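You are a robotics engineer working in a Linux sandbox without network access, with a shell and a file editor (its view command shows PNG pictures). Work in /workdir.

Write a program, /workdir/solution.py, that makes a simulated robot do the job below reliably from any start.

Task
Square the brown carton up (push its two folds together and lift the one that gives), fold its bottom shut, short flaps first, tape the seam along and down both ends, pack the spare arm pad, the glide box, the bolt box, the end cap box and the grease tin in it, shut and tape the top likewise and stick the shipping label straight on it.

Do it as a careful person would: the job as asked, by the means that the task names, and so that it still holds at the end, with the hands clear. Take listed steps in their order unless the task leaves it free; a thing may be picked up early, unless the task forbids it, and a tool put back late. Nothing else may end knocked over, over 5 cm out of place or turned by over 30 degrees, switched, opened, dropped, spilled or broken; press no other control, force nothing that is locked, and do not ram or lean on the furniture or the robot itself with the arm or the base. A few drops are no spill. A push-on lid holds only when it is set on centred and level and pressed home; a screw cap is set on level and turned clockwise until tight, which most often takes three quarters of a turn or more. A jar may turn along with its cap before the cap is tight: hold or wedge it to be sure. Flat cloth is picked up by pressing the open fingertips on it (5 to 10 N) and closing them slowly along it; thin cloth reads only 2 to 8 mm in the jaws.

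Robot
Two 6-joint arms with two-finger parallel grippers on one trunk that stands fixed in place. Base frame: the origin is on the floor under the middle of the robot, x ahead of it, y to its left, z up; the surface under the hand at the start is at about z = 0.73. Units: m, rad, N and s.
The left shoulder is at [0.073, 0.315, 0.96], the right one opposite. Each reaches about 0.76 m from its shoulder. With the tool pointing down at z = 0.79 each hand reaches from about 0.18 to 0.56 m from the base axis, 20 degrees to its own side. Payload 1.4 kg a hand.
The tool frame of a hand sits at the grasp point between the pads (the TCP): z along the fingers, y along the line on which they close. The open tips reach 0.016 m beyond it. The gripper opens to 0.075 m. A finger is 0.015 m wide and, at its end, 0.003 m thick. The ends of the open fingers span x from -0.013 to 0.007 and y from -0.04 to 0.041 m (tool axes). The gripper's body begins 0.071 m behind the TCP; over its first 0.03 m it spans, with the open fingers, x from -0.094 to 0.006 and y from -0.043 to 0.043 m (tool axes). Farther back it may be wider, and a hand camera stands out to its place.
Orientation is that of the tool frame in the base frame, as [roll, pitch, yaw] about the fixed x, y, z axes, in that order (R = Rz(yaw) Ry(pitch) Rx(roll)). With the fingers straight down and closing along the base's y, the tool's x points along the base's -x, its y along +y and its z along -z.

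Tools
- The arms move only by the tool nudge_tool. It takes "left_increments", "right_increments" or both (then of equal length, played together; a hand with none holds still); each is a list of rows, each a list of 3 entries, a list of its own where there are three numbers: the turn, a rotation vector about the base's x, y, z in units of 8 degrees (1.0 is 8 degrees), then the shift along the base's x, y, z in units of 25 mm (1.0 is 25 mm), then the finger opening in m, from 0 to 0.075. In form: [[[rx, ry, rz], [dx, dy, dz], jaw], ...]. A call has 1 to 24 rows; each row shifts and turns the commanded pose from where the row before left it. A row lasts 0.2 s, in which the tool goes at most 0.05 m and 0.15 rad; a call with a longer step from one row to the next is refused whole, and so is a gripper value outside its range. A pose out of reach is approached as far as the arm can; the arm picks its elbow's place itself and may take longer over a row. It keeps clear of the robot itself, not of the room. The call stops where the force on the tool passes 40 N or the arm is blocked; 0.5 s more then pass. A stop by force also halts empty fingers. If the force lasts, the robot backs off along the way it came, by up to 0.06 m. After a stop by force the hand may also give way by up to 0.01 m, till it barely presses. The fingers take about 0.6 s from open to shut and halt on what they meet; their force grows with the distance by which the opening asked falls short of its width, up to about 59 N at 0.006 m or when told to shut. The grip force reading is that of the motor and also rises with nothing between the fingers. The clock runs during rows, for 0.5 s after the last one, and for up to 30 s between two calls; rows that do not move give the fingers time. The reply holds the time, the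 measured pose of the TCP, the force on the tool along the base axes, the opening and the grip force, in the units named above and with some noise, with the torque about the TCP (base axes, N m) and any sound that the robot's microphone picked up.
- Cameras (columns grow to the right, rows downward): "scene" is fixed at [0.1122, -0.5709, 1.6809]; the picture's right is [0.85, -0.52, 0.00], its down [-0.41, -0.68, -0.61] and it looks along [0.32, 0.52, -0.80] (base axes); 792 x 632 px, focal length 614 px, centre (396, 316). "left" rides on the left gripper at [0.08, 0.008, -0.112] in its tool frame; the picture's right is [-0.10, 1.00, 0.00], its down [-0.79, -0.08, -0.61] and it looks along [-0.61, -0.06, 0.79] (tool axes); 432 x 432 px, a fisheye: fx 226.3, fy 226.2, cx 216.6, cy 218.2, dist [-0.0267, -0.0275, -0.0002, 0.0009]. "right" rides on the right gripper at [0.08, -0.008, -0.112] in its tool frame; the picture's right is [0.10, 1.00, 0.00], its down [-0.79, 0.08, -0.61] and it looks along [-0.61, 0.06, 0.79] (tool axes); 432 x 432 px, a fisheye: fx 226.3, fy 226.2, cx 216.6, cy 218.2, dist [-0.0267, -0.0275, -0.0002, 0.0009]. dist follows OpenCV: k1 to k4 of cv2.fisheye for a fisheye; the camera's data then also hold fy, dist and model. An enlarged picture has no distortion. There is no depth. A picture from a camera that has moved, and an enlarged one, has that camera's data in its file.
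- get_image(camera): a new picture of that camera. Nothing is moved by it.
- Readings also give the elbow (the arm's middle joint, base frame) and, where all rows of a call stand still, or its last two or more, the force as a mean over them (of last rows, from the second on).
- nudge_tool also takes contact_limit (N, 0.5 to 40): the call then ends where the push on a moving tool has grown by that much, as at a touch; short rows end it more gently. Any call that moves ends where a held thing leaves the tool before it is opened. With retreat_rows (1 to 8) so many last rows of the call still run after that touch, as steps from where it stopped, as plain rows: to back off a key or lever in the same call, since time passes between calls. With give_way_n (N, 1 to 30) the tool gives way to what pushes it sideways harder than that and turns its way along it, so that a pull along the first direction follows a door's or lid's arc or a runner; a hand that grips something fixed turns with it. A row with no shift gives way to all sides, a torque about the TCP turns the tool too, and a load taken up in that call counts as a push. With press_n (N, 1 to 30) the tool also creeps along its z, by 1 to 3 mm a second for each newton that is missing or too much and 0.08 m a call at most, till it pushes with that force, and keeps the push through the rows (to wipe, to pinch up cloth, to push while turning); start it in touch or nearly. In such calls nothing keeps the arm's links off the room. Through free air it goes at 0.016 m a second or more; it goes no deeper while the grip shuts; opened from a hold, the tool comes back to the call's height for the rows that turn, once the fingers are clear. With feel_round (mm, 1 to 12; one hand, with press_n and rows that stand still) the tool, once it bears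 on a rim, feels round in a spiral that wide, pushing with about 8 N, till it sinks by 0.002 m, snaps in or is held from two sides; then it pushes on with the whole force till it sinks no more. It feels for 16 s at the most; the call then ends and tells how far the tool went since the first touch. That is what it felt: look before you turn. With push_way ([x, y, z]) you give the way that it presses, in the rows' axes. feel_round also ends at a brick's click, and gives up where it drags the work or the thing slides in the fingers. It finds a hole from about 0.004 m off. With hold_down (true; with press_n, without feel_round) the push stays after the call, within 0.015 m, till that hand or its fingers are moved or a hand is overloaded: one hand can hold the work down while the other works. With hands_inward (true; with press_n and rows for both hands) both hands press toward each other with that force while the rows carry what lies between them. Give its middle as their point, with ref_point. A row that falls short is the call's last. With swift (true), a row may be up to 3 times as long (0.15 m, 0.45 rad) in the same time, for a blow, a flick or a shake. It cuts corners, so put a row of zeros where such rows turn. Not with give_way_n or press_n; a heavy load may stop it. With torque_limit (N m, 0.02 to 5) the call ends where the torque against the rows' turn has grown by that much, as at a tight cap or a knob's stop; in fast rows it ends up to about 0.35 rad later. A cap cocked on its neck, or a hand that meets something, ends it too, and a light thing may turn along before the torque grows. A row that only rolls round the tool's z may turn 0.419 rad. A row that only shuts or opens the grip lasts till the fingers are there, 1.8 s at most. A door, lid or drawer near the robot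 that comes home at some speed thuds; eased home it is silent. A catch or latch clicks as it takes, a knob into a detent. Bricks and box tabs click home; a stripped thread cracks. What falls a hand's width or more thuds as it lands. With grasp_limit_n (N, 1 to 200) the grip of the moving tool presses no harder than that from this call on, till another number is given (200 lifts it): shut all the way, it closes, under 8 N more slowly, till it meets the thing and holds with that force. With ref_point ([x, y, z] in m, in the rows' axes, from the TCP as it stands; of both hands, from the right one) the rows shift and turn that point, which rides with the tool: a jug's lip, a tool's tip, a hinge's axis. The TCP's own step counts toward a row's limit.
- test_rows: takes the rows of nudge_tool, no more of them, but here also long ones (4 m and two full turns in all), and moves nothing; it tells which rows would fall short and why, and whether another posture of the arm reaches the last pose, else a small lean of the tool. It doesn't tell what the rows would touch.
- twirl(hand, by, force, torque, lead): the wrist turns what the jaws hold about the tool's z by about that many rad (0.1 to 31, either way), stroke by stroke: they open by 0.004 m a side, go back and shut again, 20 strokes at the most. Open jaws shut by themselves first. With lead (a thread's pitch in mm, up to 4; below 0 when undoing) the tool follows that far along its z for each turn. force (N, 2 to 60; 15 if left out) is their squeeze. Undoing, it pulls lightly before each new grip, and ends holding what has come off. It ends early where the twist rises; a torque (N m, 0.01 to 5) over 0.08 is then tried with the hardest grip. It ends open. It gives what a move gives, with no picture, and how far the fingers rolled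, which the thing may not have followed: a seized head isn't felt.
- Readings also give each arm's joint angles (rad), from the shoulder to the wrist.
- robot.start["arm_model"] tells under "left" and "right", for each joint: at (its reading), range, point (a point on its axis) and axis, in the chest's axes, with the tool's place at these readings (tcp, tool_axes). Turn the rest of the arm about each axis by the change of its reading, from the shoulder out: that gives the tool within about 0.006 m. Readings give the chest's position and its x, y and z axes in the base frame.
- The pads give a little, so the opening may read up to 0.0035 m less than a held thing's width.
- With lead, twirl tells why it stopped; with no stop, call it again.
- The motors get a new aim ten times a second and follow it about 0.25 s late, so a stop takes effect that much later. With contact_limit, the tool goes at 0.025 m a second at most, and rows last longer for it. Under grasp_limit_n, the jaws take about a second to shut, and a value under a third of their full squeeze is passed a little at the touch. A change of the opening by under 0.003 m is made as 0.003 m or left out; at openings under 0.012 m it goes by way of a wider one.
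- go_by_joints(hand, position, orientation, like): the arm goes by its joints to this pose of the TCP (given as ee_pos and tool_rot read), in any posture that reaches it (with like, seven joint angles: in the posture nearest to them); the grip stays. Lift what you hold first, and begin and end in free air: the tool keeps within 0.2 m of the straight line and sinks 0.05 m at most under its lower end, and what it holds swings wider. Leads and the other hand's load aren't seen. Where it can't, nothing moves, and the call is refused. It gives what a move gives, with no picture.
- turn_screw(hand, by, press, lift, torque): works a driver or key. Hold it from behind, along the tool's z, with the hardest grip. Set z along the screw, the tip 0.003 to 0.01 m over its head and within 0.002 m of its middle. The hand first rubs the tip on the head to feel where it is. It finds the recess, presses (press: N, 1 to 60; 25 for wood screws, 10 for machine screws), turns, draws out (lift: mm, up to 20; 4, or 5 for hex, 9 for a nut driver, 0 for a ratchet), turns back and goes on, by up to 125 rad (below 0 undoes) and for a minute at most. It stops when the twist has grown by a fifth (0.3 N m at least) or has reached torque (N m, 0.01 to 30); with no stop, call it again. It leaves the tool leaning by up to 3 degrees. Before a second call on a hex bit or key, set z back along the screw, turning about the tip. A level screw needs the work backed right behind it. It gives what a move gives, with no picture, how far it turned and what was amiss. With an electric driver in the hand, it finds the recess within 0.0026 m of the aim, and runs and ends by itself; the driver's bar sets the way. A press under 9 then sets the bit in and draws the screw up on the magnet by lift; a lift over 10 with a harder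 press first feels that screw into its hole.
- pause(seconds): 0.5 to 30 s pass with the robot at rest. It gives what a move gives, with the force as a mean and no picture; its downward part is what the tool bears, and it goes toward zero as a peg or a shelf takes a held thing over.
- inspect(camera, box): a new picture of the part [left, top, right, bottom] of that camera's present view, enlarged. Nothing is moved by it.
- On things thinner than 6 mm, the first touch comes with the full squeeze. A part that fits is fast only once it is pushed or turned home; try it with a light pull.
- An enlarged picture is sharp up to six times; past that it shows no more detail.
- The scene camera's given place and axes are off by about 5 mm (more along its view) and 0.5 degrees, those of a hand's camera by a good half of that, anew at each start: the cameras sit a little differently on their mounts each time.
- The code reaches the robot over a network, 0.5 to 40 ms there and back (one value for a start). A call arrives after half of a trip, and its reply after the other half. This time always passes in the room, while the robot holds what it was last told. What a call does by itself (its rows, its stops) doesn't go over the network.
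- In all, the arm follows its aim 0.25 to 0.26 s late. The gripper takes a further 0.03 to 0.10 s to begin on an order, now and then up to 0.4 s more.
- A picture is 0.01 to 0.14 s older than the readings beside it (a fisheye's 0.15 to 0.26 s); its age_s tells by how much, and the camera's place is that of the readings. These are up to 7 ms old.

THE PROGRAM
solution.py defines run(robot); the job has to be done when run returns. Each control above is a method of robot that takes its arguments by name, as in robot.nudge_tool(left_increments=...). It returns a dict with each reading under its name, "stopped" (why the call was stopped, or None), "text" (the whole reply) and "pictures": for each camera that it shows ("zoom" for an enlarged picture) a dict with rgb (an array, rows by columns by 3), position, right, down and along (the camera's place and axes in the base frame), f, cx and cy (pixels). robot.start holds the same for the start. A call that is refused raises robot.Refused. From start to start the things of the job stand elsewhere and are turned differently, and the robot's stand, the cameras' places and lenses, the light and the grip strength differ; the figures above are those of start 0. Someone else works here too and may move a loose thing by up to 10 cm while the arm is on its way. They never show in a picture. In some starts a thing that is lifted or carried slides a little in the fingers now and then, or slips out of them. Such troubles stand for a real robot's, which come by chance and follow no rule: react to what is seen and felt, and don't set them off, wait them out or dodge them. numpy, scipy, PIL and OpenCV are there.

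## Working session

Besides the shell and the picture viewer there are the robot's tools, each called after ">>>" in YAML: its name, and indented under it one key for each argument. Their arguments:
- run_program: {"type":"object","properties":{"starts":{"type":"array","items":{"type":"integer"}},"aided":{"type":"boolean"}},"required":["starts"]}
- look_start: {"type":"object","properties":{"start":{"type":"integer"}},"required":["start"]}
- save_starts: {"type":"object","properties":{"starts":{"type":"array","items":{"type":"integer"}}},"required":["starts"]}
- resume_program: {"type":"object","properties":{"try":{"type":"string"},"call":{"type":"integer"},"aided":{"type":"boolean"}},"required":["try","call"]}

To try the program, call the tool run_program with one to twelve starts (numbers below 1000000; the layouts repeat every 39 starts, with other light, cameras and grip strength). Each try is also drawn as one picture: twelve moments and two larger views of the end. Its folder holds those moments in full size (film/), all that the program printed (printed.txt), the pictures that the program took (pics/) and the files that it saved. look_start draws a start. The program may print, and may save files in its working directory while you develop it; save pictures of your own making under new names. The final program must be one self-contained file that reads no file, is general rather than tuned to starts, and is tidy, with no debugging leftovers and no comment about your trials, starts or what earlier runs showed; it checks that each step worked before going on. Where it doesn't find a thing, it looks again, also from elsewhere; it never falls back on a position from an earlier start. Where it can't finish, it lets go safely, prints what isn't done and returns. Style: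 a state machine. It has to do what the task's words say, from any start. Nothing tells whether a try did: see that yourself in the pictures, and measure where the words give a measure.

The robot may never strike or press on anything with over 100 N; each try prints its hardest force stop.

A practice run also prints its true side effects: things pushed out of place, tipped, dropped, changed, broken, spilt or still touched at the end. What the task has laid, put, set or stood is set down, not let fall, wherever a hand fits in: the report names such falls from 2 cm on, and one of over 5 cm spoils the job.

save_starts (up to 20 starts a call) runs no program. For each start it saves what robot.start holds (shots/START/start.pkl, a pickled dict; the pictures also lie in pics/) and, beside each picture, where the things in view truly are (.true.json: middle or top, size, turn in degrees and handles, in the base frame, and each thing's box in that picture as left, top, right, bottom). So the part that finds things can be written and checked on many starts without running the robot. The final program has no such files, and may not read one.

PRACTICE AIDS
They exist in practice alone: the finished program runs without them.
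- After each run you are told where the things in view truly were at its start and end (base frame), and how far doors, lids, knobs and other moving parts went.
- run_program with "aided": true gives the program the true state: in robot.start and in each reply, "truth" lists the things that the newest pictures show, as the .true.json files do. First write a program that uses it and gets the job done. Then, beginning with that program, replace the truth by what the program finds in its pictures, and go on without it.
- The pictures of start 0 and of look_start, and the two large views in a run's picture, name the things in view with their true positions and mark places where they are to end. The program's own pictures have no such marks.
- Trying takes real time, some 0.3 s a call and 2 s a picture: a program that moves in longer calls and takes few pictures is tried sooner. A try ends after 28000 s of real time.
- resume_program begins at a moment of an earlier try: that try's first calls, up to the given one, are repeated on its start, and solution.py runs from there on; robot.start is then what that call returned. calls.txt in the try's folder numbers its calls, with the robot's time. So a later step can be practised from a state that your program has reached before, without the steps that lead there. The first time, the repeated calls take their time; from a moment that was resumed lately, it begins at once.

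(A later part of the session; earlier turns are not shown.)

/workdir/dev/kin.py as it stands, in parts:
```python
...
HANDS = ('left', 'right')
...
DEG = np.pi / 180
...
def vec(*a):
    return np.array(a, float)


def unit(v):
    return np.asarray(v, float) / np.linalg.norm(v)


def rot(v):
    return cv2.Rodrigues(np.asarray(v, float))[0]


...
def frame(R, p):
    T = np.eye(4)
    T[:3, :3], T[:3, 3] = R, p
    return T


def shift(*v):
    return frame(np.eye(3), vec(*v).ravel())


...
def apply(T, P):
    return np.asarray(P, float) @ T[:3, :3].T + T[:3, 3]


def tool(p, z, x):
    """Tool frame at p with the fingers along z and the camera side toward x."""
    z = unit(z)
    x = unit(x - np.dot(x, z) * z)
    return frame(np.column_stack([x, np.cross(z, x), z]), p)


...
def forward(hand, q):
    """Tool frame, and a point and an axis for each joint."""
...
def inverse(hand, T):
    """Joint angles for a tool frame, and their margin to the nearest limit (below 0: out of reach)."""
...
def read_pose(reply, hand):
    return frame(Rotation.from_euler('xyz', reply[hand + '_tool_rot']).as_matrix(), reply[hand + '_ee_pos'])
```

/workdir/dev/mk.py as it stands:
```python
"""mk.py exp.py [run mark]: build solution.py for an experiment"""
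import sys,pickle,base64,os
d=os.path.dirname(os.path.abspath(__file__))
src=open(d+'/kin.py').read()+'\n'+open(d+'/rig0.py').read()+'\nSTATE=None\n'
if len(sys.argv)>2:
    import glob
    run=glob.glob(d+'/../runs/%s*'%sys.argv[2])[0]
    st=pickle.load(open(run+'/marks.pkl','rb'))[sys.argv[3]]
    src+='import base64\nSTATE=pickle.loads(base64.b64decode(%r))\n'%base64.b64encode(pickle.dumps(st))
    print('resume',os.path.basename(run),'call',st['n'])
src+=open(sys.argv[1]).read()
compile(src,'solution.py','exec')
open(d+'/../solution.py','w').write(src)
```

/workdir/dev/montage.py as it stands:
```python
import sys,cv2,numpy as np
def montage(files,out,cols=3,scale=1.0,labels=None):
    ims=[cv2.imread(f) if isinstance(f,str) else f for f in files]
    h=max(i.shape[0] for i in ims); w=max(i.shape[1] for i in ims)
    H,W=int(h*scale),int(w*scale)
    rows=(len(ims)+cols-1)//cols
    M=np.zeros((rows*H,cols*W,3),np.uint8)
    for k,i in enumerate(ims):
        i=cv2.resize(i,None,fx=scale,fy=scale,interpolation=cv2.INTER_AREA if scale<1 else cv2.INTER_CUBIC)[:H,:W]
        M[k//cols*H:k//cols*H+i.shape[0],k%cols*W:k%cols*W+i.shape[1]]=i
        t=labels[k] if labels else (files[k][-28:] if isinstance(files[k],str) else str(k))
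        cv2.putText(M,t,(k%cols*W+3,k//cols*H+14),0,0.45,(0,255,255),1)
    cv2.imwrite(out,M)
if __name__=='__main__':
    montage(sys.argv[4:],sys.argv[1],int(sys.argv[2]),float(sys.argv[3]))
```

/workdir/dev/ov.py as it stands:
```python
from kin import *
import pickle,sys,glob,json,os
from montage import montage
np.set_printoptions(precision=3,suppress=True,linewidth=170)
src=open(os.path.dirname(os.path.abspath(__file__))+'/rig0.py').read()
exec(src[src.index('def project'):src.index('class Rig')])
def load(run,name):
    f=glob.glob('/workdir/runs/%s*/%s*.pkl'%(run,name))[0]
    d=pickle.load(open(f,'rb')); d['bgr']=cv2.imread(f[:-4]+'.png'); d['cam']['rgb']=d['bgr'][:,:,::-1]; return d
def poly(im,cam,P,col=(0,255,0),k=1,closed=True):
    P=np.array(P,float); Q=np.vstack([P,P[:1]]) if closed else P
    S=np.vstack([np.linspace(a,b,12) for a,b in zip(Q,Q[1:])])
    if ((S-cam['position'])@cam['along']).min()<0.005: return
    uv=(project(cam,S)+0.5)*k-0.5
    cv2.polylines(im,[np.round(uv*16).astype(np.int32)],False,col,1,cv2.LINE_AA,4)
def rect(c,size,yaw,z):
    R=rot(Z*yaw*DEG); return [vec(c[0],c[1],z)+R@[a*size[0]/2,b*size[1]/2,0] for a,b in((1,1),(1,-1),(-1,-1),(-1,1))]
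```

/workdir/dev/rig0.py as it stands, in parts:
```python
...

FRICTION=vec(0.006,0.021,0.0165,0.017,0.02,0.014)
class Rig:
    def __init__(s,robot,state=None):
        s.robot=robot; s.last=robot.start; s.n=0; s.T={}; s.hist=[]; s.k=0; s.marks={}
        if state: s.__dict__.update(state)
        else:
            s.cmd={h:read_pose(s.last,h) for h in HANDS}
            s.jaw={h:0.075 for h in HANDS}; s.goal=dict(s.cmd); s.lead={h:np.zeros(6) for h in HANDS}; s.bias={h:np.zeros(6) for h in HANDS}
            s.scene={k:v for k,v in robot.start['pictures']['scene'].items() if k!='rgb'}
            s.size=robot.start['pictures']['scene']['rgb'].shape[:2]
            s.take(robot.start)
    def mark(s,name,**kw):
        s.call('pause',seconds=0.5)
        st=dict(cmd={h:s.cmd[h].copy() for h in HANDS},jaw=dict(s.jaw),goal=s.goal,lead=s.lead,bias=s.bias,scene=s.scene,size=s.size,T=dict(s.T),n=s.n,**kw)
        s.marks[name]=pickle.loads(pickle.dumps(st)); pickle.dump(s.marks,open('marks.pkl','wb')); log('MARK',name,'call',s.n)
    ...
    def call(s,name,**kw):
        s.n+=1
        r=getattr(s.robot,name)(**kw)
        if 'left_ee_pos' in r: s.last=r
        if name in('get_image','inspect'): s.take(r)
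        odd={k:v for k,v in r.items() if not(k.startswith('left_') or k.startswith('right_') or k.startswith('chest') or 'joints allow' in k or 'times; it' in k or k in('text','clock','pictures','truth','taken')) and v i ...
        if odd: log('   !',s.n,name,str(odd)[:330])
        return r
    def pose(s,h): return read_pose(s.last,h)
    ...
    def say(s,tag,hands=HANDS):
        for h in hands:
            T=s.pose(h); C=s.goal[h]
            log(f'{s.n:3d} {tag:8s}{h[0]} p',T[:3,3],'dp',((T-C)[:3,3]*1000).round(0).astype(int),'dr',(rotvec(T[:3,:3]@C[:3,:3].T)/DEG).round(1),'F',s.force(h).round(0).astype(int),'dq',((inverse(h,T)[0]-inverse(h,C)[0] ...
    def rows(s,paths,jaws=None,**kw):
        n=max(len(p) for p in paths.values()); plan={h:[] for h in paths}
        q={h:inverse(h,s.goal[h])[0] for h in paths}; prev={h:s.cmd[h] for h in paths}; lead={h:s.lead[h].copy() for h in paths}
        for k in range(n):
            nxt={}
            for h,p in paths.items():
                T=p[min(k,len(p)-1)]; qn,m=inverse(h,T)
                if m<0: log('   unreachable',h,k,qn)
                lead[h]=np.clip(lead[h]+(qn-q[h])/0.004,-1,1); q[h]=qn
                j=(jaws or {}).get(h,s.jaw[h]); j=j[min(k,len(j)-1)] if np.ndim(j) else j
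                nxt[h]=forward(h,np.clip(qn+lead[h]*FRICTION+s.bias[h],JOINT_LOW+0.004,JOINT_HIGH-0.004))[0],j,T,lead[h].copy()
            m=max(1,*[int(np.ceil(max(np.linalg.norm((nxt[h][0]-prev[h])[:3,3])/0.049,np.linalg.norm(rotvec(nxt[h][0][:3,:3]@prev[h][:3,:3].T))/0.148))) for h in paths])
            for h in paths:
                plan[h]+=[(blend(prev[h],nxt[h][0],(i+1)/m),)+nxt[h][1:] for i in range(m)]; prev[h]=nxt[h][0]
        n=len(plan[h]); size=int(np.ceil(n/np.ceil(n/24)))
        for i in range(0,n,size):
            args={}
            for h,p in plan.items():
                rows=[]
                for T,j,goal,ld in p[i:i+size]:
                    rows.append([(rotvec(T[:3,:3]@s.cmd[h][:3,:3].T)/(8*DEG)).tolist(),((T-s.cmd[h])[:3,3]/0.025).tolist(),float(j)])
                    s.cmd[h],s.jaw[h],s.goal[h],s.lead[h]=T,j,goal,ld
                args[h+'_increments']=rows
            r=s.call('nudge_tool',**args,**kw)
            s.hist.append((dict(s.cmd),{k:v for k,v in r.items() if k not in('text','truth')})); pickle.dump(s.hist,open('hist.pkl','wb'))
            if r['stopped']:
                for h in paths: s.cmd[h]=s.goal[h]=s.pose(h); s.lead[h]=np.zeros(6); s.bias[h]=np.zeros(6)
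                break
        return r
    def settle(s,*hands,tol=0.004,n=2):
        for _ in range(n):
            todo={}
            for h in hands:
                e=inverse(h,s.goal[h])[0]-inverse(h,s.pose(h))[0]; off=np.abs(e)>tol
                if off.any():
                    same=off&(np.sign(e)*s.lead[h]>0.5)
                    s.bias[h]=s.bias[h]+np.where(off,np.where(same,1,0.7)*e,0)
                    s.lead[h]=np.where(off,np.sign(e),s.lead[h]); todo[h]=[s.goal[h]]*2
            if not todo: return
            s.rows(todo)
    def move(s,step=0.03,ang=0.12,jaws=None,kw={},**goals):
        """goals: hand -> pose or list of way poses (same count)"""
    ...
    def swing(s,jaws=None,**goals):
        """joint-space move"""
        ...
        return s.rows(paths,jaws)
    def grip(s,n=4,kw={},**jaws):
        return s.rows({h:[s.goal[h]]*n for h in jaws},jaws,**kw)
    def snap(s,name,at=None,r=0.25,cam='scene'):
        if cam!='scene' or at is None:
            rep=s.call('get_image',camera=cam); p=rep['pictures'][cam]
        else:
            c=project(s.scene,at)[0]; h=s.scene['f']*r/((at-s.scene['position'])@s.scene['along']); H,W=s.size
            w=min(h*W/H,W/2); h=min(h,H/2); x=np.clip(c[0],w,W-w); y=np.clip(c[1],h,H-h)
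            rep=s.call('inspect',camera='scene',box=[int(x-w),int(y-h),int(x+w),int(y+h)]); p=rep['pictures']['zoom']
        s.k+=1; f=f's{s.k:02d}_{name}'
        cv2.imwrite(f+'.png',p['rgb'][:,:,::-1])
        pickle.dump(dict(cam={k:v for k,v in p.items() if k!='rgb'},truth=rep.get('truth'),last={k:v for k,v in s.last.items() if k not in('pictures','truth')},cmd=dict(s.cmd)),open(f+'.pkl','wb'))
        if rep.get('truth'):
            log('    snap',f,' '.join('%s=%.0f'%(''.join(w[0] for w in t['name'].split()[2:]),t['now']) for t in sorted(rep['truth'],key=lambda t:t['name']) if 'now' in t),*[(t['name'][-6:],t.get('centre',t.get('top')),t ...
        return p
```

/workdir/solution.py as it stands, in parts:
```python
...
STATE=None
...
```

>>> run_program:
  starts: [5]

```text
start 5: the program ran to its end; ended at 32 s after 27 calls; force stops 0; side effects: none; picture: runs/006_start5/film.png
truly, at the start (base frame, m): brown carton middle [0.44, 0.025, 0.732], turned -90.0 degrees; spare arm pad middle [0.52, 0.318, 0.754], turned 90.0 degrees; brown carton inside top [0.395, 0.025, 0.818], turned -90.0 degrees; glide box middle [0.73, 0.278, 0.761], turned 90.0 degrees; bolt box middle [0.635, 0.273, 0.757], turned 90.0 degrees; end cap box middle [0.73, 0.373, 0.759], turned 180.0 degrees; grease tin middle [0.625, 0.368, 0.757], turned 90.0 degrees; shipping label middle [0.535, -0.515, 0.817], turned -90.0 degrees; brown carton back bottom flap middle [0.346, -0.145, 0.742], turned to 0.0 degrees (shut 90.0, open 0.0); brown carton front bottom flap middle [0.346, 0.025, 0.732], turned to 0.0 degrees (shut 90.0, open 0.0); brown carton back wall middle [0.44, -0.145, 0.742], turned to 178.0 degrees (shut 90.0, open 0.0); brown carton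 left bottom flap middle [0.35, 0.06, 0.739], turned to 0.0 degrees (shut 90.0, open 0.0); brown carton left wall middle [0.44, 0.06, 0.739], turned to 2.0 degrees (shut 90.0, open 0.0); brown carton back top flap middle [0.534, -0.145, 0.742], turned to 0.0 degrees (shut 90.0, open 0.0); brown carton front top flap middle [0.534, 0.025, 0.732], turned to 0.0 degrees (shut 90.0, open 0.0); brown carton left top flap middle [0.53, 0.06, 0.739], turned to 0.0 degrees (shut 90.0, open 0.0)
truly, at the end (base frame, m): brown carton middle [0.441, 0.024, 0.732], turned -90.0 degrees; spare arm pad middle [0.52, 0.318, 0.754], turned 90.0 degrees; brown carton inside top [0.396, 0.025, 0.819], turned -90.0 degrees; glide box middle [0.73, 0.278, 0.761], turned 90.0 degrees; bolt box middle [0.635, 0.273, 0.757], turned 90.0 degrees; end cap box middle [0.73, 0.373, 0.759], turned 180.0 degrees; grease tin middle [0.625, 0.368, 0.757], turned 90.0 degrees; shipping label middle [0.535, -0.515, 0.817], turned -90.0 degrees; brown carton back wall middle [0.439, -0.145, 0.742], turned to 178.0 degrees (shut 90.0, open 0.0); brown carton back bottom flap middle [0.346, -0.145, 0.742], turned to 0.0 degrees (shut 90.0, open 0.0); brown carton back top flap middle [0.533, -0.146, 0.742], turned to 0.0 degrees (shut 90.0, open 0.0); red tape gun middle [0.513, -0.36, 0.771], turned 0.0 degrees; brown carton front bottom flap middle [0.347, 0.025, 0.732], turned to -0.0 degrees (shut 90.0, open 0.0); brown carton front top flap middle [0.535, 0.024, 0.732], turned to -0.0 degrees (shut 90.0, open 0.0); brown carton left wall middle [0.441, 0.06, 0.739], turned to 2.0 degrees (shut 90.0, open 0.0); brown carton left bottom flap middle [0.351, 0.06, 0.739], turned to 0.0 degrees (shut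 90.0, open 0.0)
truly, parts that move: brown carton back bottom flap turns from 90 (shut) to 0 (open) degrees: 0 at the start, 0 to 0 on the way, 0 at the end; brown carton front bottom flap turns from 90 (shut) to 0 (open) degrees: 0 at the start, 0 to 0 on the way, -0 at the end; brown carton back wall turns from 90 (shut) to 0 (open) degrees: 178 at the start, 178 to 178 on the way, 178 at the end; brown carton left bottom flap turns from 90 (shut) to 0 (open) degrees: 0 at the start, 0 to 0 on the way, 0 at the end; brown carton left wall turns from 90 (shut) to 0 (open) degrees: 2 at the start, 2 to 2 on the way, 2 at the end; brown carton back top flap turns from 90 (shut) to 0 (open) degrees: 0 at the start, 0 to 0 on the way, 0 at the end; brown carton front top flap turns from 90 (shut) to 0 (open) degrees: 0 at the start, 0 to 0 on the way, -0 at the end; brown carton left top flap turns from 90 (shut) to 0 (open) degrees: 0 at the start, 0 to 0 on the way, 0 at the end
```

```bash
cd /workdir/dev; cat ../runs/006*/log.txt | cut -c1-200; python3 - <<'E'
from ov import *
ims=[]
for n,ax in (('s01',0),('s02',1),('s03',1)):
    d=load('006',n); im=d['bgr'].copy(); T=read_pose(d['last'],'right')
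    e=np.eye(3)[ax]
    for u in np.arange(-0.1,0.11,0.02):
        poly(im,d['cam'],apply(T,[e*u+Z*0.02,e*u-Z*0.24]),(0,255,0) if abs(u)>1e-6 else (0,0,255),closed=False)
    for u in np.arange(-0.24,0.03,0.02):
        poly(im,d['cam'],apply(T,[e*0.1+Z*u,-e*0.1+Z*u]),(0,255,0) if abs(u)>1e-6 else (0,0,255),closed=False)
    ims.append(cv2.addWeighted(cv2.convertScaleAbs(d['bgr'],alpha=1.6),0.7,im,0.5,0))
montage(ims,'../view/m.png',3,0.8)
E
```

```text
0.7982899319743515
  2 a       r p [ 0.419 -0.1    0.945] dp [-1  0 -5] dr [-0.3  1.2  0. ] F [7 2 0] dq [ 0 11 -6 18  0 -3] jaw 0.0000 40
  4 b       r p [ 0.419 -0.1    0.95 ] dp [-1  0  0] dr [ 0.1 -0.4  0.3] F [ 7  2 -1] dq [ 0 -3  6 -8  4 -3] jaw 0.0000 40
0.8353278282180869
  6 a       r p [ 0.42  -0.101  0.951] dp [ 0 -1  1] dr [ 0.7 -0.1 -0.7] F [ 1 -1 -5] dq [ -4  -7  13 -24   1  19] jaw 0.0751 0
  8 b       r p [ 0.42  -0.101  0.952] dp [ 0 -1  2] dr [-0.4 -0.3  0. ] F [-6 -3 -2] dq [ 1 -5 -6 14 -6 -8] jaw 0.0751 0
0.8353278282180869
 10 a       r p [ 0.42  -0.101  0.951] dp [ 0 -1  1] dr [-0.4 -0.2  0.1] F [-6 -3 -2] dq [ 0 -2 -7 14 -5 -8] jaw 0.0000 37
 12 b       r p [ 0.42  -0.099  0.951] dp [0 1 1] dr [-0.   0.1  0.2] F [ 0 -1  3] dq [ 1  0 -7 11  2 -2] jaw 0.0000 36
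 15 above   r p [ 0.394 -0.201  0.802] dp [-6 -1  2] dr [-0.3  1.   0.2] F [0 0 3] dq [ 2 -6  6 18 -1 -1] jaw 0.0000 36
   ! 16 nudge_tool {'stopped': "stopped in row 3 (right hand): the force on the tool changed by as much as was asked; the commanded pose now lies on the row's line, as far along as the tool got", 'sto
 16 stop    r p [ 0.401 -0.199  0.756] dp [0 0 0] dr [0. 0. 0.] F [1 1 1] dq [0 0 0 0 0 0] jaw 0.0000 36
 17 still   r p [ 0.401 -0.199  0.756] dp [0 0 0] dr [0. 0. 0.] F [0 0 1] dq [0 0 0 0 0 0] jaw 0.0000 37
 18 back    r p [ 0.405 -0.198  0.797] dp [ 5  2 -3] dr [ 0.2 -1.   0.2] F [-1  1 -4] dq [  2   9  -5 -22  -1  -2] jaw 0.0000 36
 19 gbj     r p [ 0.402 -0.199  0.797] dp [ 2  1 -3] dr [ 0.1 -0.3  0.3] F [4 2 0] dq [  2  10  -5 -10   0  -3] jaw 0.0000 36
 20 up      r p [ 0.407 -0.198  0.85 ] dp [7 2 0] dr [ 0.4 -1.3  0.2] F [ 0  0 -4] dq [  1   3  -9 -19   2  -2] jaw 0.0000 36
 21 back    r p [ 0.391 -0.201  0.798] dp [-9 -1 -2] dr [-0.5  1.8  0.3] F [1 0 2] dq [ 4  3 12 18  0 -2] jaw 0.0000 36
 22 press   r p [ 0.396 -0.2    0.761] dp [-4  0  1] dr [-0.1  0.5  0.2] F [0 0 3] dq [ 2 -8 10  6  0 -2] jaw 0.0000 36
 23 press   r p [ 0.398 -0.2    0.755] dp [-2  0  5] dr [0.  0.2 0.2] F [1 0 5] dq [  2 -17   6  13   1  -2] jaw 0.0000 36
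 24 press   r p [ 0.398 -0.2    0.755] dp [-2  0 15] dr [-0.1  0.2  0.2] F [-2  0 11] dq [  2 -40   2  41  -1  -2] jaw 0.0000 36
 25 press   r p [ 0.398 -0.2    0.754] dp [-3  0 24] dr [-0.1  0.2  0.2] F [-4 -2 18] dq [  2 -64   1  66  -1  -1] jaw 0.0000 37
 26 press   r p [ 0.398 -0.2    0.753] dp [-3  0 33] dr [-0.1  0.4  0.2] F [-5 -2 23] dq [  2 -86  -4  97   0  -2] jaw 0.0000 37
 27 back    r p [ 0.407 -0.198  0.799] dp [ 7  2 -1] dr [ 0.4 -1.2  0.2] F [ 1  0 -3] dq [  0   5 -11 -17   2  -3] jaw 0.0000 37
```

View /workdir/view/m.png

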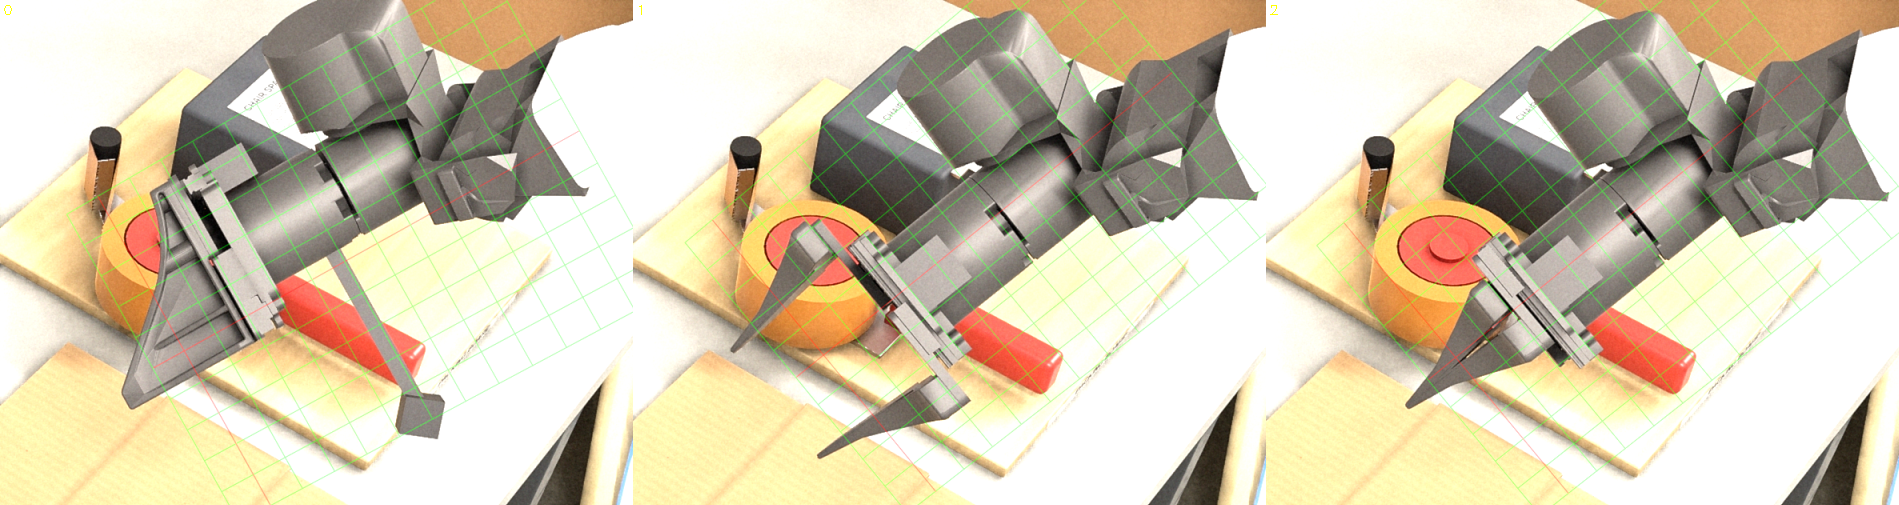

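```bash
cd /workdir; python3 - <<'E'
s=open('dev/rig0.py').read()
s=s.replace("def rows(s,paths,jaws=None,**kw):\n","def rows(s,paths,jaws=None,rest=2,**kw):\n        paths={h:list(p)+[p[-1]]*rest for h,p in paths.items()}\n")
s=s.replace("todo[h]=[s.goal[h]]*2","todo[h]=[s.goal[h]]").replace("def grip(s,n=4","def grip(s,n=2")
s=s.replace("FRICTION=vec","def tip(p,z,x): return tool(vec(*p)-0.016*unit(z),z,vec(*x))\nFRICTION=vec")
s=s.replace("str(odd)[:330]","str(odd)[:200]")
open('dev/rig0.py','w').write(s)
E
cat > dev/e1.py <<'E'
def run(robot):
    g=Rig(robot,STATE)
    t=g.T['brown carton inside']; a=(t['yaw']+90)*DEG
    C=frame(rot(Z*a),vec(*t['top'][:2],0.73))@shift(0.045,0,0)   # front wall centre; x along the tube, y left
    mid=apply(C,[0,-0.06,0.08])
    def Q(y,z,side,tilt,fw=15,x=0):
        return C@tip([x,y,z],[np.tan(fw*DEG),-side*np.tan(tilt*DEG),-1],[-1,0,0])
    g.swing(left=Q(0.14,0.12,1,30),right=Q(-0.31,0.14,-1,20),jaws=dict(left=0,right=0))
    g.move(left=Q(0.135,-0.002,1,30),right=Q(-0.305,-0.002,-1,20)); g.say('down')
    g.snap('down',mid,0.25)
    g.move(left=Q(0.118,-0.002,1,30),right=Q(-0.28,0.0,-1,20),step=0.008); g.say('pushed')
    g.snap('pushed',mid,0.25)
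    g.mark('a',C=C)
    def arc(th): 
        r=0.16-0.02*min(th/60,1)
        return Q(-0.12-r*np.cos(th*DEG),r*np.sin(th*DEG),-1,20+25*min(th/60,1))
    th0=0
    for th in (12,30,60,90):
        g.rows(dict(right=[arc(u) for u in np.arange(th0+3,th+1,3)])); th0=th; g.say('arc%d'%th); g.snap('arc%d'%th,mid,0.25)
    g.mark('b',C=C)
    g.move(right=shift(0,-0.1,0.03)@g.goal['right'],step=0.01); g.snap('free',mid,0.25); g.call('pause',seconds=5); g.snap('free',mid,0.25)
E
python3 dev/mk.py dev/e1.py
```

```text
(no output)
```

>>> run_program:
  starts: [4]
  aided: true

```text
start 4: the program ran to its end; ended at 27 s after 19 calls; force stops 0; side effects: none; picture: runs/007_start4/film.png
truly, at the start (base frame, m): spare arm pad middle [0.591, 0.296, 0.754], turned -94.0 degrees; brown carton inside top [0.408, 0.04, 0.818], turned -106.0 degrees; glide box middle [0.384, 0.35, 0.761], turned -94.0 degrees; bolt box middle [0.479, 0.349, 0.757], turned -94.0 degrees; end cap box middle [0.377, 0.256, 0.759], turned -4.0 degrees; grease tin middle [0.483, 0.253, 0.757], turned -94.0 degrees; shipping label middle [0.543, -0.512, 0.817], turned -85.0 degrees; brown carton back bottom flap middle [0.314, -0.11, 0.742], turned to 0.0 degrees (shut 90.0, open 0.0); brown carton right bottom flap middle [0.308, -0.145, 0.735], turned to -0.0 degrees (shut 90.0, open 0.0); brown carton front bottom flap middle [0.361, 0.053, 0.732], turned to 0.0 degrees (shut 90.0, open 0.0); brown carton left bottom flap middle [0.375, 0.086, 0.739], turned to 0.0 degrees (shut 90.0, open 0.0); brown carton back wall middle [0.404, -0.136, 0.742], turned to 178.0 degrees (shut 90.0, open 0.0); brown carton right wall middle [0.394, -0.17, 0.735], turned to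 2.0 degrees (shut 90.0, open 0.0); order board middle [0.496, 0.302, 0.736], turned -94.0 degrees; brown carton left wall middle [0.461, 0.061, 0.739], turned to 2.0 degrees (shut 90.0, open 0.0); brown carton back top flap middle [0.494, -0.162, 0.742], turned to 0.0 degrees (shut 90.0, open 0.0)
truly, at the end (base frame, m): spare arm pad middle [0.591, 0.296, 0.754], turned -94.0 degrees; brown carton inside top [0.413, 0.052, 0.818], turned -106.0 degrees; glide box middle [0.384, 0.35, 0.761], turned -94.0 degrees; bolt box middle [0.479, 0.349, 0.757], turned -94.0 degrees; end cap box middle [0.377, 0.256, 0.759], turned -4.0 degrees; grease tin middle [0.483, 0.253, 0.757], turned -94.0 degrees; shipping label middle [0.543, -0.512, 0.817], turned -85.0 degrees; brown carton left wall middle [0.465, 0.074, 0.739], turned to 2.0 degrees (shut 90.0, open 0.0); brown carton left bottom flap middle [0.379, 0.099, 0.739], turned to 0.0 degrees (shut 90.0, open 0.0); order board middle [0.496, 0.302, 0.736], turned -94.0 degrees; brown carton left top flap middle [0.552, 0.049, 0.739], turned to 0.0 degrees (shut 90.0, open 0.0); brown carton front bottom flap middle [0.365, 0.066, 0.732], turned to -0.0 degrees (shut 90.0, open 0.0); brown carton front top flap middle [0.546, 0.014, 0.732], turned to -0.0 degrees (shut 90.0, open 0.0); brown carton right wall middle [0.398, -0.157, 0.735], turned to 2.0 degrees (shut 90.0, open 0.0); brown carton back wall middle [0.408, -0.123, 0.742], turned to 178.0 degrees (shut 90.0, open 0.0); brown carton right top flap middle [0.485, -0.182, 0.735], turned to -0.0 degrees (shut 90.0, open 0.0)
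truly, parts that move: brown carton back bottom flap turns from 90 (shut) to 0 (open) degrees: 0 at the start, 0 to 0 on the way, 0 at the end; brown carton right bottom flap turns from 90 (shut) to 0 (open) degrees: -0 at the start, -0 to -0 on the way, -0 at the end; brown carton front bottom flap turns from 90 (shut) to 0 (open) degrees: 0 at the start, 0 to 0 on the way, -0 at the end; brown carton left bottom flap turns from 90 (shut) to 0 (open) degrees: 0 at the start, 0 to 0 on the way, 0 at the end; brown carton back wall turns from 90 (shut) to 0 (open) degrees: 178 at the start, 178 to 178 on the way, 178 at the end; brown carton right wall turns from 90 (shut) to 0 (open) degrees: 2 at the start, 2 to 2 on the way, 2 at the end; brown carton left wall turns from 90 (shut) to 0 (open) degrees: 2 at the start, 2 to 2 on the way, 2 at the end; brown carton back top flap turns from 90 (shut) to 0 (open) degrees: 0 at the start, 0 to 0 on the way, 0 at the end
```

```bash
cd /workdir; dev/v 4 0.5
```

```text
/workdir/runs/007_start4
  2 down    l p [0.482 0.164 0.745] dp [-5 -2  3] dr [-0.5  1.2 -0.1] F [1 2 5] dq [ -3  -4  -2  25 -10  -3] jaw 0.0000 42
  2 down    r p [ 0.355 -0.269  0.742] dp [-7  1 -1] dr [0.5 0.8 0.4] F [ 1 -2  3] dq [-3 -2 12  7  9 -7] jaw 0.0000 43
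    snap s01_down bbf=0 bw=178 lbf=0 ltf=0 lw=2 rbf=-0 rtf=-0 rw=2 ('inside', [0.408, 0.04, 0.818], -106.0, None)
  4 pushed  l p [0.483 0.162 0.746] dp [ 0 13  5] dr [0.8 1.  1.5] F [9 5 2] dq [ 25 -10  -5  35  12   1] jaw 0.0000 42
  4 pushed  r p [ 0.367 -0.247  0.743] dp [-2 -2 -2] dr [-0.5  0.7  0. ] F [-5 -2  3] dq [-1  5 -4 13 -8 -4] jaw 0.0000 42
    snap s02_pushed bbf=0 bw=178 lbf=0 ltf=0 lw=2 rbf=-0 rtf=-0 rw=2 ('inside', [0.411, 0.048, 0.818], -106.0, None)
MARK a call 6
  7 arc12   l p [0.483 0.162 0.746] dp [ 0 13  5] dr [1.  0.8 1.5] F [9 5 2] dq [ 23 -13  -1  31  16  -1] jaw 0.0000 42
  7 arc12   r p [ 0.371 -0.238  0.776] dp [ 0  2 -1] dr [ 0.  -0.2  0.2] F [ 0  1 -5] dq [ 5  2  2 -7  0  1] jaw 0.0000 42
    snap s03_arc12 bbf=0 bw=178 lbf=0 ltf=0 lw=2 rbf=-0 rtf=-0 rw=2 ('inside', [0.413, 0.052, 0.818], -106.0, None)
  9 arc30   l p [0.483 0.162 0.746] dp [ 0 13  5] dr [1.1 0.8 1.4] F [8 4 2] dq [ 23 -13  -3  33  16   1] jaw 0.0000 42
  9 arc30   r p [ 0.375 -0.219  0.817] dp [-2  1 -1] dr [ 0.1 -0.   0.3] F [ 0 -1 -5] dq [ 1 -1  7 -5  2 -3] jaw 0.0000 42
    snap s04_arc30 bw=178 fbf=-0 lbf=0 ltf=0 lw=2 rbf=-0 rtf=-0 rw=2 ('inside', [0.413, 0.052, 0.818], -106.0, None)
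 11 arc60   l p [0.483 0.162 0.746] dp [ 0 13  5] dr [1.2 0.8 1.5] F [8 4 2] dq [ 22 -14  -1  31  19   0] jaw 0.0000 42
 11 arc60   r p [ 0.392 -0.164  0.863] dp [-1  1  1] dr [0.2 0.2 0.2] F [-6 -1  1] dq [ 0 -1 -1  7  5 -2] jaw 0.0000 43
    snap s05_arc60 bbf=0 bw=178 fbf=-0 lbf=0 ltf=0 lw=2 rbf=-0 rw=2 ('inside', [0.413, 0.052, 0.818], -106.0, None)
 13 arc90   l p [0.483 0.162 0.746] dp [ 0 13  5] dr [1.2 0.8 1.5] F [7 5 2] dq [ 22 -14  -1  31  19   0] jaw 0.0000 42
 13 arc90   r p [ 0.411 -0.1    0.879] dp [-1 -2 -2] dr [-0.4  0.2 -0.1] F [-6 -3  2] dq [-2  0  4  4 -4 -5] jaw 0.0000 42
    snap s06_arc90 bbf=0 bw=178 fbf=-0 ftf=-0 lbf=0 ltf=0 lw=2 rw=2 ('inside', [0.413, 0.052, 0.818], -106.0, None)
MARK b call 15
    snap s07_free bw=178 fbf=-0 ftf=-0 lbf=0 ltf=0 lw=2 rtf=-0 rw=2 ('inside', [0.413, 0.052, 0.818], -106.0, None)
    snap s08_free bw=178 fbf=-0 ftf=-0 lbf=0 ltf=0 lw=2 rtf=-0 rw=2 ('inside', [0.413, 0.052, 0.818], -106.0, None)
```

View /workdir/view/m.png

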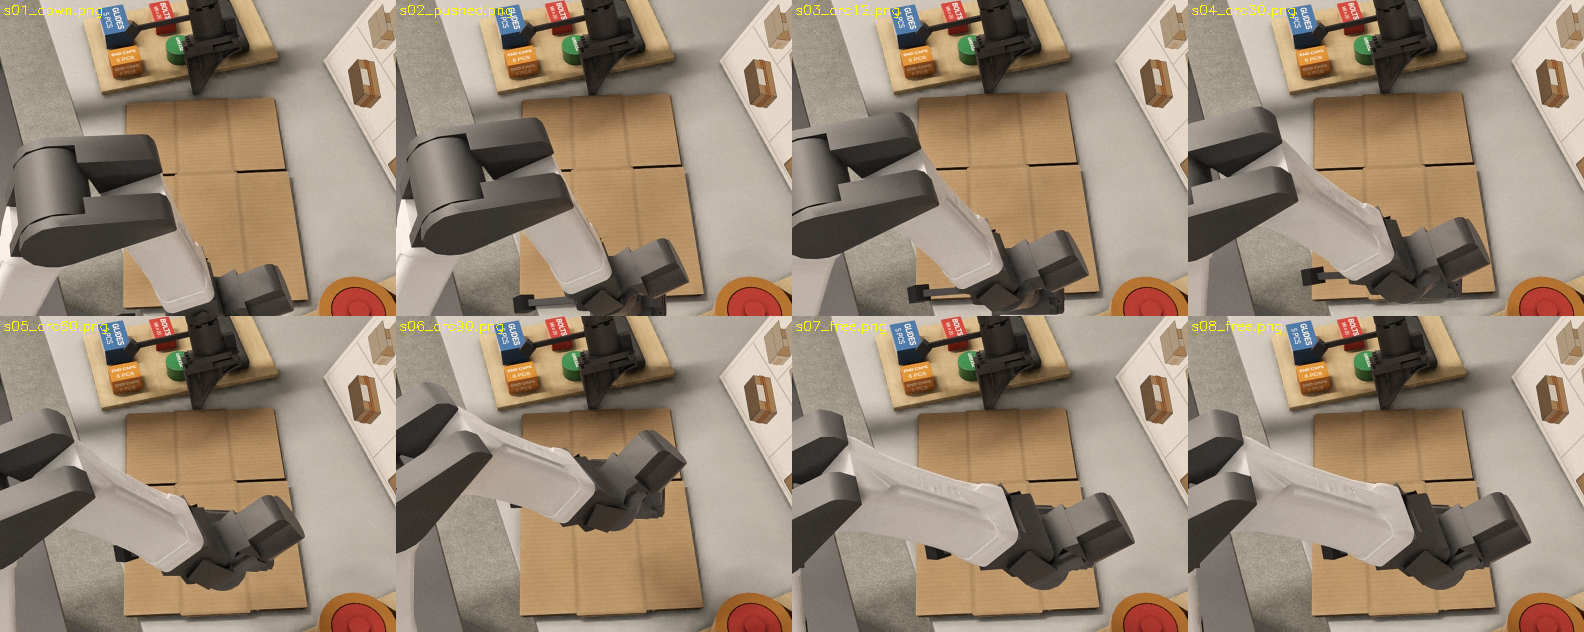

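```bash
cd /workdir; python3 - <<'E'
s=open('dev/rig0.py').read()
s=s.replace("FRICTION=vec","STIFF=vec(80,80,80,10,10,10)\nFRICTION=vec")
s=s.replace("np.clip(qn+lead[h]*FRICTION+s.bias[h],","np.clip(qn+lead[h]*FRICTION+s.bias[h]+s.offset(h,qn,(k+1)/max(1,min(n-rest,4))),")
s=s.replace("        n=len(plan[h]); size","        for h in paths: s.pushed[h]=s.push[h].copy()\n        n=len(plan[h]); size")
s=s.replace("    def settle(","""    def offset(s,h,q,u=1):
        T,P,A=forward(h,q); F=s.pushed[h]+min(u,1)*(s.push[h]-s.pushed[h])
        tau=np.cross(A,apply(T,s.point[h])-P)@F
        if s.weight.get(h): tau=tau+np.cross(A,apply(T,s.weight[h][1])-P)@Z*s.weight[h][0]
        return tau/STIFF
    def load(s,h):
        q=inverse(h,s.pose(h))[0]; T,P,A=forward(h,q)
        d=inverse(h,s.cmd[h])[0]-q-s.lead[h]*FRICTION
        if s.weight.get(h): d=d-np.cross(A,apply(T,s.weight[h][1])-P)@Z*s.weight[h][0]/STIFF
        J=np.cross(A,apply(T,s.point[h])-P)/STIFF[:,None]
        return np.linalg.lstsq(J/FRICTION[:,None],d/FRICTION,rcond=None)[0]
    def settle(""")
s=s.replace("s.goal=dict(s.cmd);","s.goal=dict(s.cmd); s.push={h:np.zeros(3) for h in HANDS}; s.pushed=dict(s.push); s.weight={}; s.point={h:vec(0,0,0.014) for h in HANDS};")
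s=s.replace("goal=s.goal,","goal=s.goal,push=s.push,pushed=s.pushed,weight=s.weight,point=s.point,")
s=s.replace("'dq',((inverse(h,T)[0]-inverse(h,C)[0])*1000).round(0).astype(int),","'L',s.load(h).round(1),").replace("'jaw %.4f %.0f'","'j %.4f %.0f'")
s=s.replace("(t['name'][-6:],t.get('centre',t.get('top')),t['yaw'],t.get('tilt')) for","'%s %s %d %s'%(t['name'][-3:],t.get('centre',t.get('top')),t['yaw'],t.get('tilt','')) for")
open('dev/rig0.py','w').write(s)
E
cat > dev/e1.py <<'E'
def run(robot):
    g=Rig(robot,STATE)
    t=g.T['brown carton inside']; a=(t['yaw']+90)*DEG
    C=frame(rot(Z*a),vec(*t['top'][:2],0.73))@shift(0.045,0,0)   # front wall centre; x along the tube, y left
    mid=apply(C,[0,-0.06,0.08])
    def Q(y,z,side,tilt,fw=15,x=0):
        return C@tip([x,y,z],[np.tan(fw*DEG),-side*np.tan(tilt*DEG),-1],[-1,0,0])
    g.swing(left=Q(0.13,0.12,1,30),right=Q(-0.31,0.14,-1,20),jaws=dict(left=0,right=0))
    g.push['left']=-5*Z
    g.move(left=Q(0.128,0,1,30),right=Q(-0.305,0.002,-1,20)); g.say('down')
    g.push['right']=C[:3,1]*7
    g.move(right=Q(-0.282,0.002,-1,20),step=0.008); g.say('pushed')
    g.snap('pushed',mid,0.25)
    g.mark('a',C=C)
    def arc(th): 
        r=0.162-0.02*min(th/60,1)
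        return Q(-0.12-r*np.cos(th*DEG),0.002+r*np.sin(th*DEG),-1,20+25*min(th/60,1))
    th0=0
    for th,f in ((9,7),(30,2),(60,0),(90,0)):
        g.push['right']=C[:3,1]*f
        g.rows(dict(right=[arc(u) for u in np.arange(th0+3,th+1,3)])); th0=th; g.say('arc%d'%th); g.snap('arc%d'%th,mid,0.25)
    g.mark('b',C=C)
    g.move(right=shift(0,-0.1,0.03)@g.goal['right'],step=0.01); g.snap('free',mid,0.25); g.call('pause',seconds=5); g.snap('free',mid,0.25)
E
python3 dev/mk.py dev/e1.py
```

```text
(no output)
```

>>> run_program:
  starts: [4]
  aided: true

```text
start 4: the program ran to its end; ended at 26 s after 18 calls; force stops 0; side effects: none; picture: runs/008_start4/film.png
truly, at the start (base frame, m): spare arm pad middle [0.591, 0.296, 0.754], turned -94.0 degrees; brown carton inside top [0.408, 0.04, 0.818], turned -106.0 degrees; glide box middle [0.384, 0.35, 0.761], turned -94.0 degrees; bolt box middle [0.479, 0.349, 0.757], turned -94.0 degrees; end cap box middle [0.377, 0.256, 0.759], turned -4.0 degrees; grease tin middle [0.483, 0.253, 0.757], turned -94.0 degrees; shipping label middle [0.543, -0.512, 0.817], turned -85.0 degrees; brown carton back bottom flap middle [0.314, -0.11, 0.742], turned to 0.0 degrees (shut 90.0, open 0.0); brown carton right bottom flap middle [0.308, -0.145, 0.735], turned to -0.0 degrees (shut 90.0, open 0.0); brown carton front bottom flap middle [0.361, 0.053, 0.732], turned to 0.0 degrees (shut 90.0, open 0.0); brown carton left bottom flap middle [0.375, 0.086, 0.739], turned to 0.0 degrees (shut 90.0, open 0.0); brown carton back wall middle [0.404, -0.136, 0.742], turned to 178.0 degrees (shut 90.0, open 0.0); brown carton right wall middle [0.394, -0.17, 0.735], turned to 2.0 degrees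 (shut 90.0, open 0.0); order board middle [0.496, 0.302, 0.736], turned -94.0 degrees; brown carton left wall middle [0.461, 0.061, 0.739], turned to 2.0 degrees (shut 90.0, open 0.0); brown carton back top flap middle [0.494, -0.162, 0.742], turned to 0.0 degrees (shut 90.0, open 0.0)
truly, at the end (base frame, m): spare arm pad middle [0.591, 0.296, 0.754], turned -94.0 degrees; brown carton inside top [0.417, 0.042, 0.819], turned -103.0 degrees; glide box middle [0.384, 0.35, 0.761], turned -94.0 degrees; bolt box middle [0.479, 0.349, 0.757], turned -94.0 degrees; end cap box middle [0.377, 0.256, 0.759], turned -4.0 degrees; grease tin middle [0.483, 0.253, 0.757], turned -94.0 degrees; shipping label middle [0.543, -0.512, 0.817], turned -85.0 degrees; brown carton left wall middle [0.47, 0.077, 0.775], turned to 27.9 degrees (shut 90.0, open 0.0); brown carton left bottom flap middle [0.383, 0.097, 0.775], turned to -0.0 degrees (shut 90.0, open 0.0); brown carton back wall middle [0.427, -0.114, 0.815], turned to 152.1 degrees (shut 90.0, open 0.0); order board middle [0.496, 0.302, 0.736], turned -94.0 degrees; brown carton left top flap middle [0.558, 0.057, 0.775], turned to -0.0 degrees (shut 90.0, open 0.0); brown carton front bottom flap middle [0.369, 0.053, 0.732], turned to -0.0 degrees (shut 90.0, open 0.0); brown carton right wall middle [0.417, -0.159, 0.772], turned to 27.9 degrees (shut 90.0, open 0.0); brown carton back bottom flap middle [0.336, -0.093, 0.815], turned to -0.0 degrees (shut 90.0, open 0.0); brown carton back top flap middle [0.519, -0.135, 0.815], turned to -0.0 degrees (shut 90.0, open 0.0)
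truly, parts that move: brown carton back bottom flap turns from 90 (shut) to 0 (open) degrees: 0 at the start, 0 to 0 on the way, -0 at the end; brown carton right bottom flap turns from 90 (shut) to 0 (open) degrees: -0 at the start, -0 to -0 on the way, -0 at the end; brown carton front bottom flap turns from 90 (shut) to 0 (open) degrees: 0 at the start, 0 to 0 on the way, -0 at the end; brown carton left bottom flap turns from 90 (shut) to 0 (open) degrees: 0 at the start, 0 to 0 on the way, -0 at the end; brown carton back wall turns from 90 (shut) to 0 (open) degrees: 178 at the start, 88.5 to 178 on the way, 152.1 at the end; brown carton right wall turns from 90 (shut) to 0 (open) degrees: 2 at the start, 2 to 91.5 on the way, 27.9 at the end; brown carton left wall turns from 90 (shut) to 0 (open) degrees: 2 at the start, 2 to 91.5 on the way, 27.9 at the end; brown carton back top flap turns from 90 (shut) to 0 (open) degrees: 0 at the start, 0 to 0 on the way, -0 at the end
```

```bash
cd /workdir; dev/v 4 0.5
```

```text
/workdir/runs/008_start4
  2 down    l p [0.471 0.16  0.743] dp [-14   1   0] dr [ 0.8  3.  -0.2] F [-1  1  9] L [ 1.7 -0.1 -4.5] j 0.0000 42
  2 down    r p [ 0.355 -0.269  0.745] dp [-7  1 -1] dr [0.5 0.8 0.2] F [ 1 -2  3] L [ 0.5  0.4 -1.5] j 0.0000 43
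  3 pushed  l p [0.471 0.16  0.743] dp [-14   1   0] dr [ 0.6  3.  -0.1] F [-1  2 10] L [ 1.7 -0.2 -4.8] j 0.0000 42
  3 pushed  r p [ 0.369 -0.248  0.748] dp [0 0 1] dr [ 0.2 -0.3  0.5] F [-7 -8  5] L [ 2.4  7.5 -2.1] j 0.0000 42
    snap s01_pushed bw=178 fbf=0 lbf=0 ltf=0 lw=2 rbf=-0 rtf=-0 rw=2 ide [0.411, 0.046, 0.819] -106 
MARK a call 5
  6 arc9    l p [0.471 0.16  0.743] dp [-14   1   0] dr [ 0.6  3.  -0.1] F [-2  2 10] L [ 1.6 -0.2 -4.8] j 0.0000 42
  6 arc9    r p [ 0.37  -0.247  0.767] dp [ 1 -4 -4] dr [-1.7 -0.3  0. ] F [-3 -6 -4] L [0.3 6.1 5.1] j 0.0000 42
    snap s02_arc9 bw=178 fbf=0 lbf=0 ltf=0 lw=2 rbf=-0 rtf=-0 rw=2 ide [0.413, 0.05, 0.824] -105 
  8 arc30   l p [0.471 0.16  0.743] dp [-14   1  -1] dr [ 0.5  3.1 -0.1] F [-2  2 10] L [ 1.6 -0.3 -5. ] j 0.0000 42
  8 arc30   r p [ 0.374 -0.244  0.809] dp [ -2 -22 -12] dr [-6.3  0.5 -1.7] F [-2 -8 -4] L [0.4 6.8 3.4] j 0.0000 42
    snap s03_arc30 bw=176 fbf=0 lbf=0 ltf=0 lw=4 rbf=-0 rtf=-0 rw=4 ide [0.416, 0.058, 0.834] -105 
 10 arc60   l p [0.471 0.16  0.743] dp [-14   1  -1] dr [ 0.4  3.1 -0. ] F [-2  2 10] L [ 1.6 -0.4 -5.3] j 0.0000 42
 10 arc60   r p [ 0.409 -0.173  0.885] dp [16 -7 19] dr [ 1.1 -4.2 -1.1] F [-6 -8  8] L [ 2.2  7.  -8.3] j 0.0000 42
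    snap s04_arc60 bw=118 fbf=-0 lbf=-0 ltf=-0 lw=62 rbf=-0 rtf=-0 rw=62 ide [0.417, 0.042, 0.819] -103 
 12 arc90   l p [0.471 0.16  0.743] dp [-14   1  -1] dr [ 0.3  3.2 -0. ] F [-2  2 10] L [ 1.6 -0.5 -5.6] j 0.0000 42
 12 arc90   r p [ 0.425 -0.093  0.904] dp [13  4 19] dr [ 2.4 -3.6 -0.1] F [-6 -3  5] L [-0.2  1.1 -4.1] j 0.0000 42
    snap s05_arc90 bw=89 fbf=-0 lbf=-0 ltf=-0 lw=91 rbf=-0 rtf=-0 rw=91 ide [0.417, 0.041, 0.82] -103 
MARK b call 14
    snap s06_free bbf=-0 btf=-0 bw=152 fbf=-0 lbf=-0 ltf=-0 lw=28 rw=28 ide [0.417, 0.042, 0.819] -103 
    snap s07_free bbf=-0 btf=-0 bw=152 fbf=-0 lbf=-0 ltf=-0 lw=28 rw=28 ide [0.417, 0.042, 0.819] -103 
```

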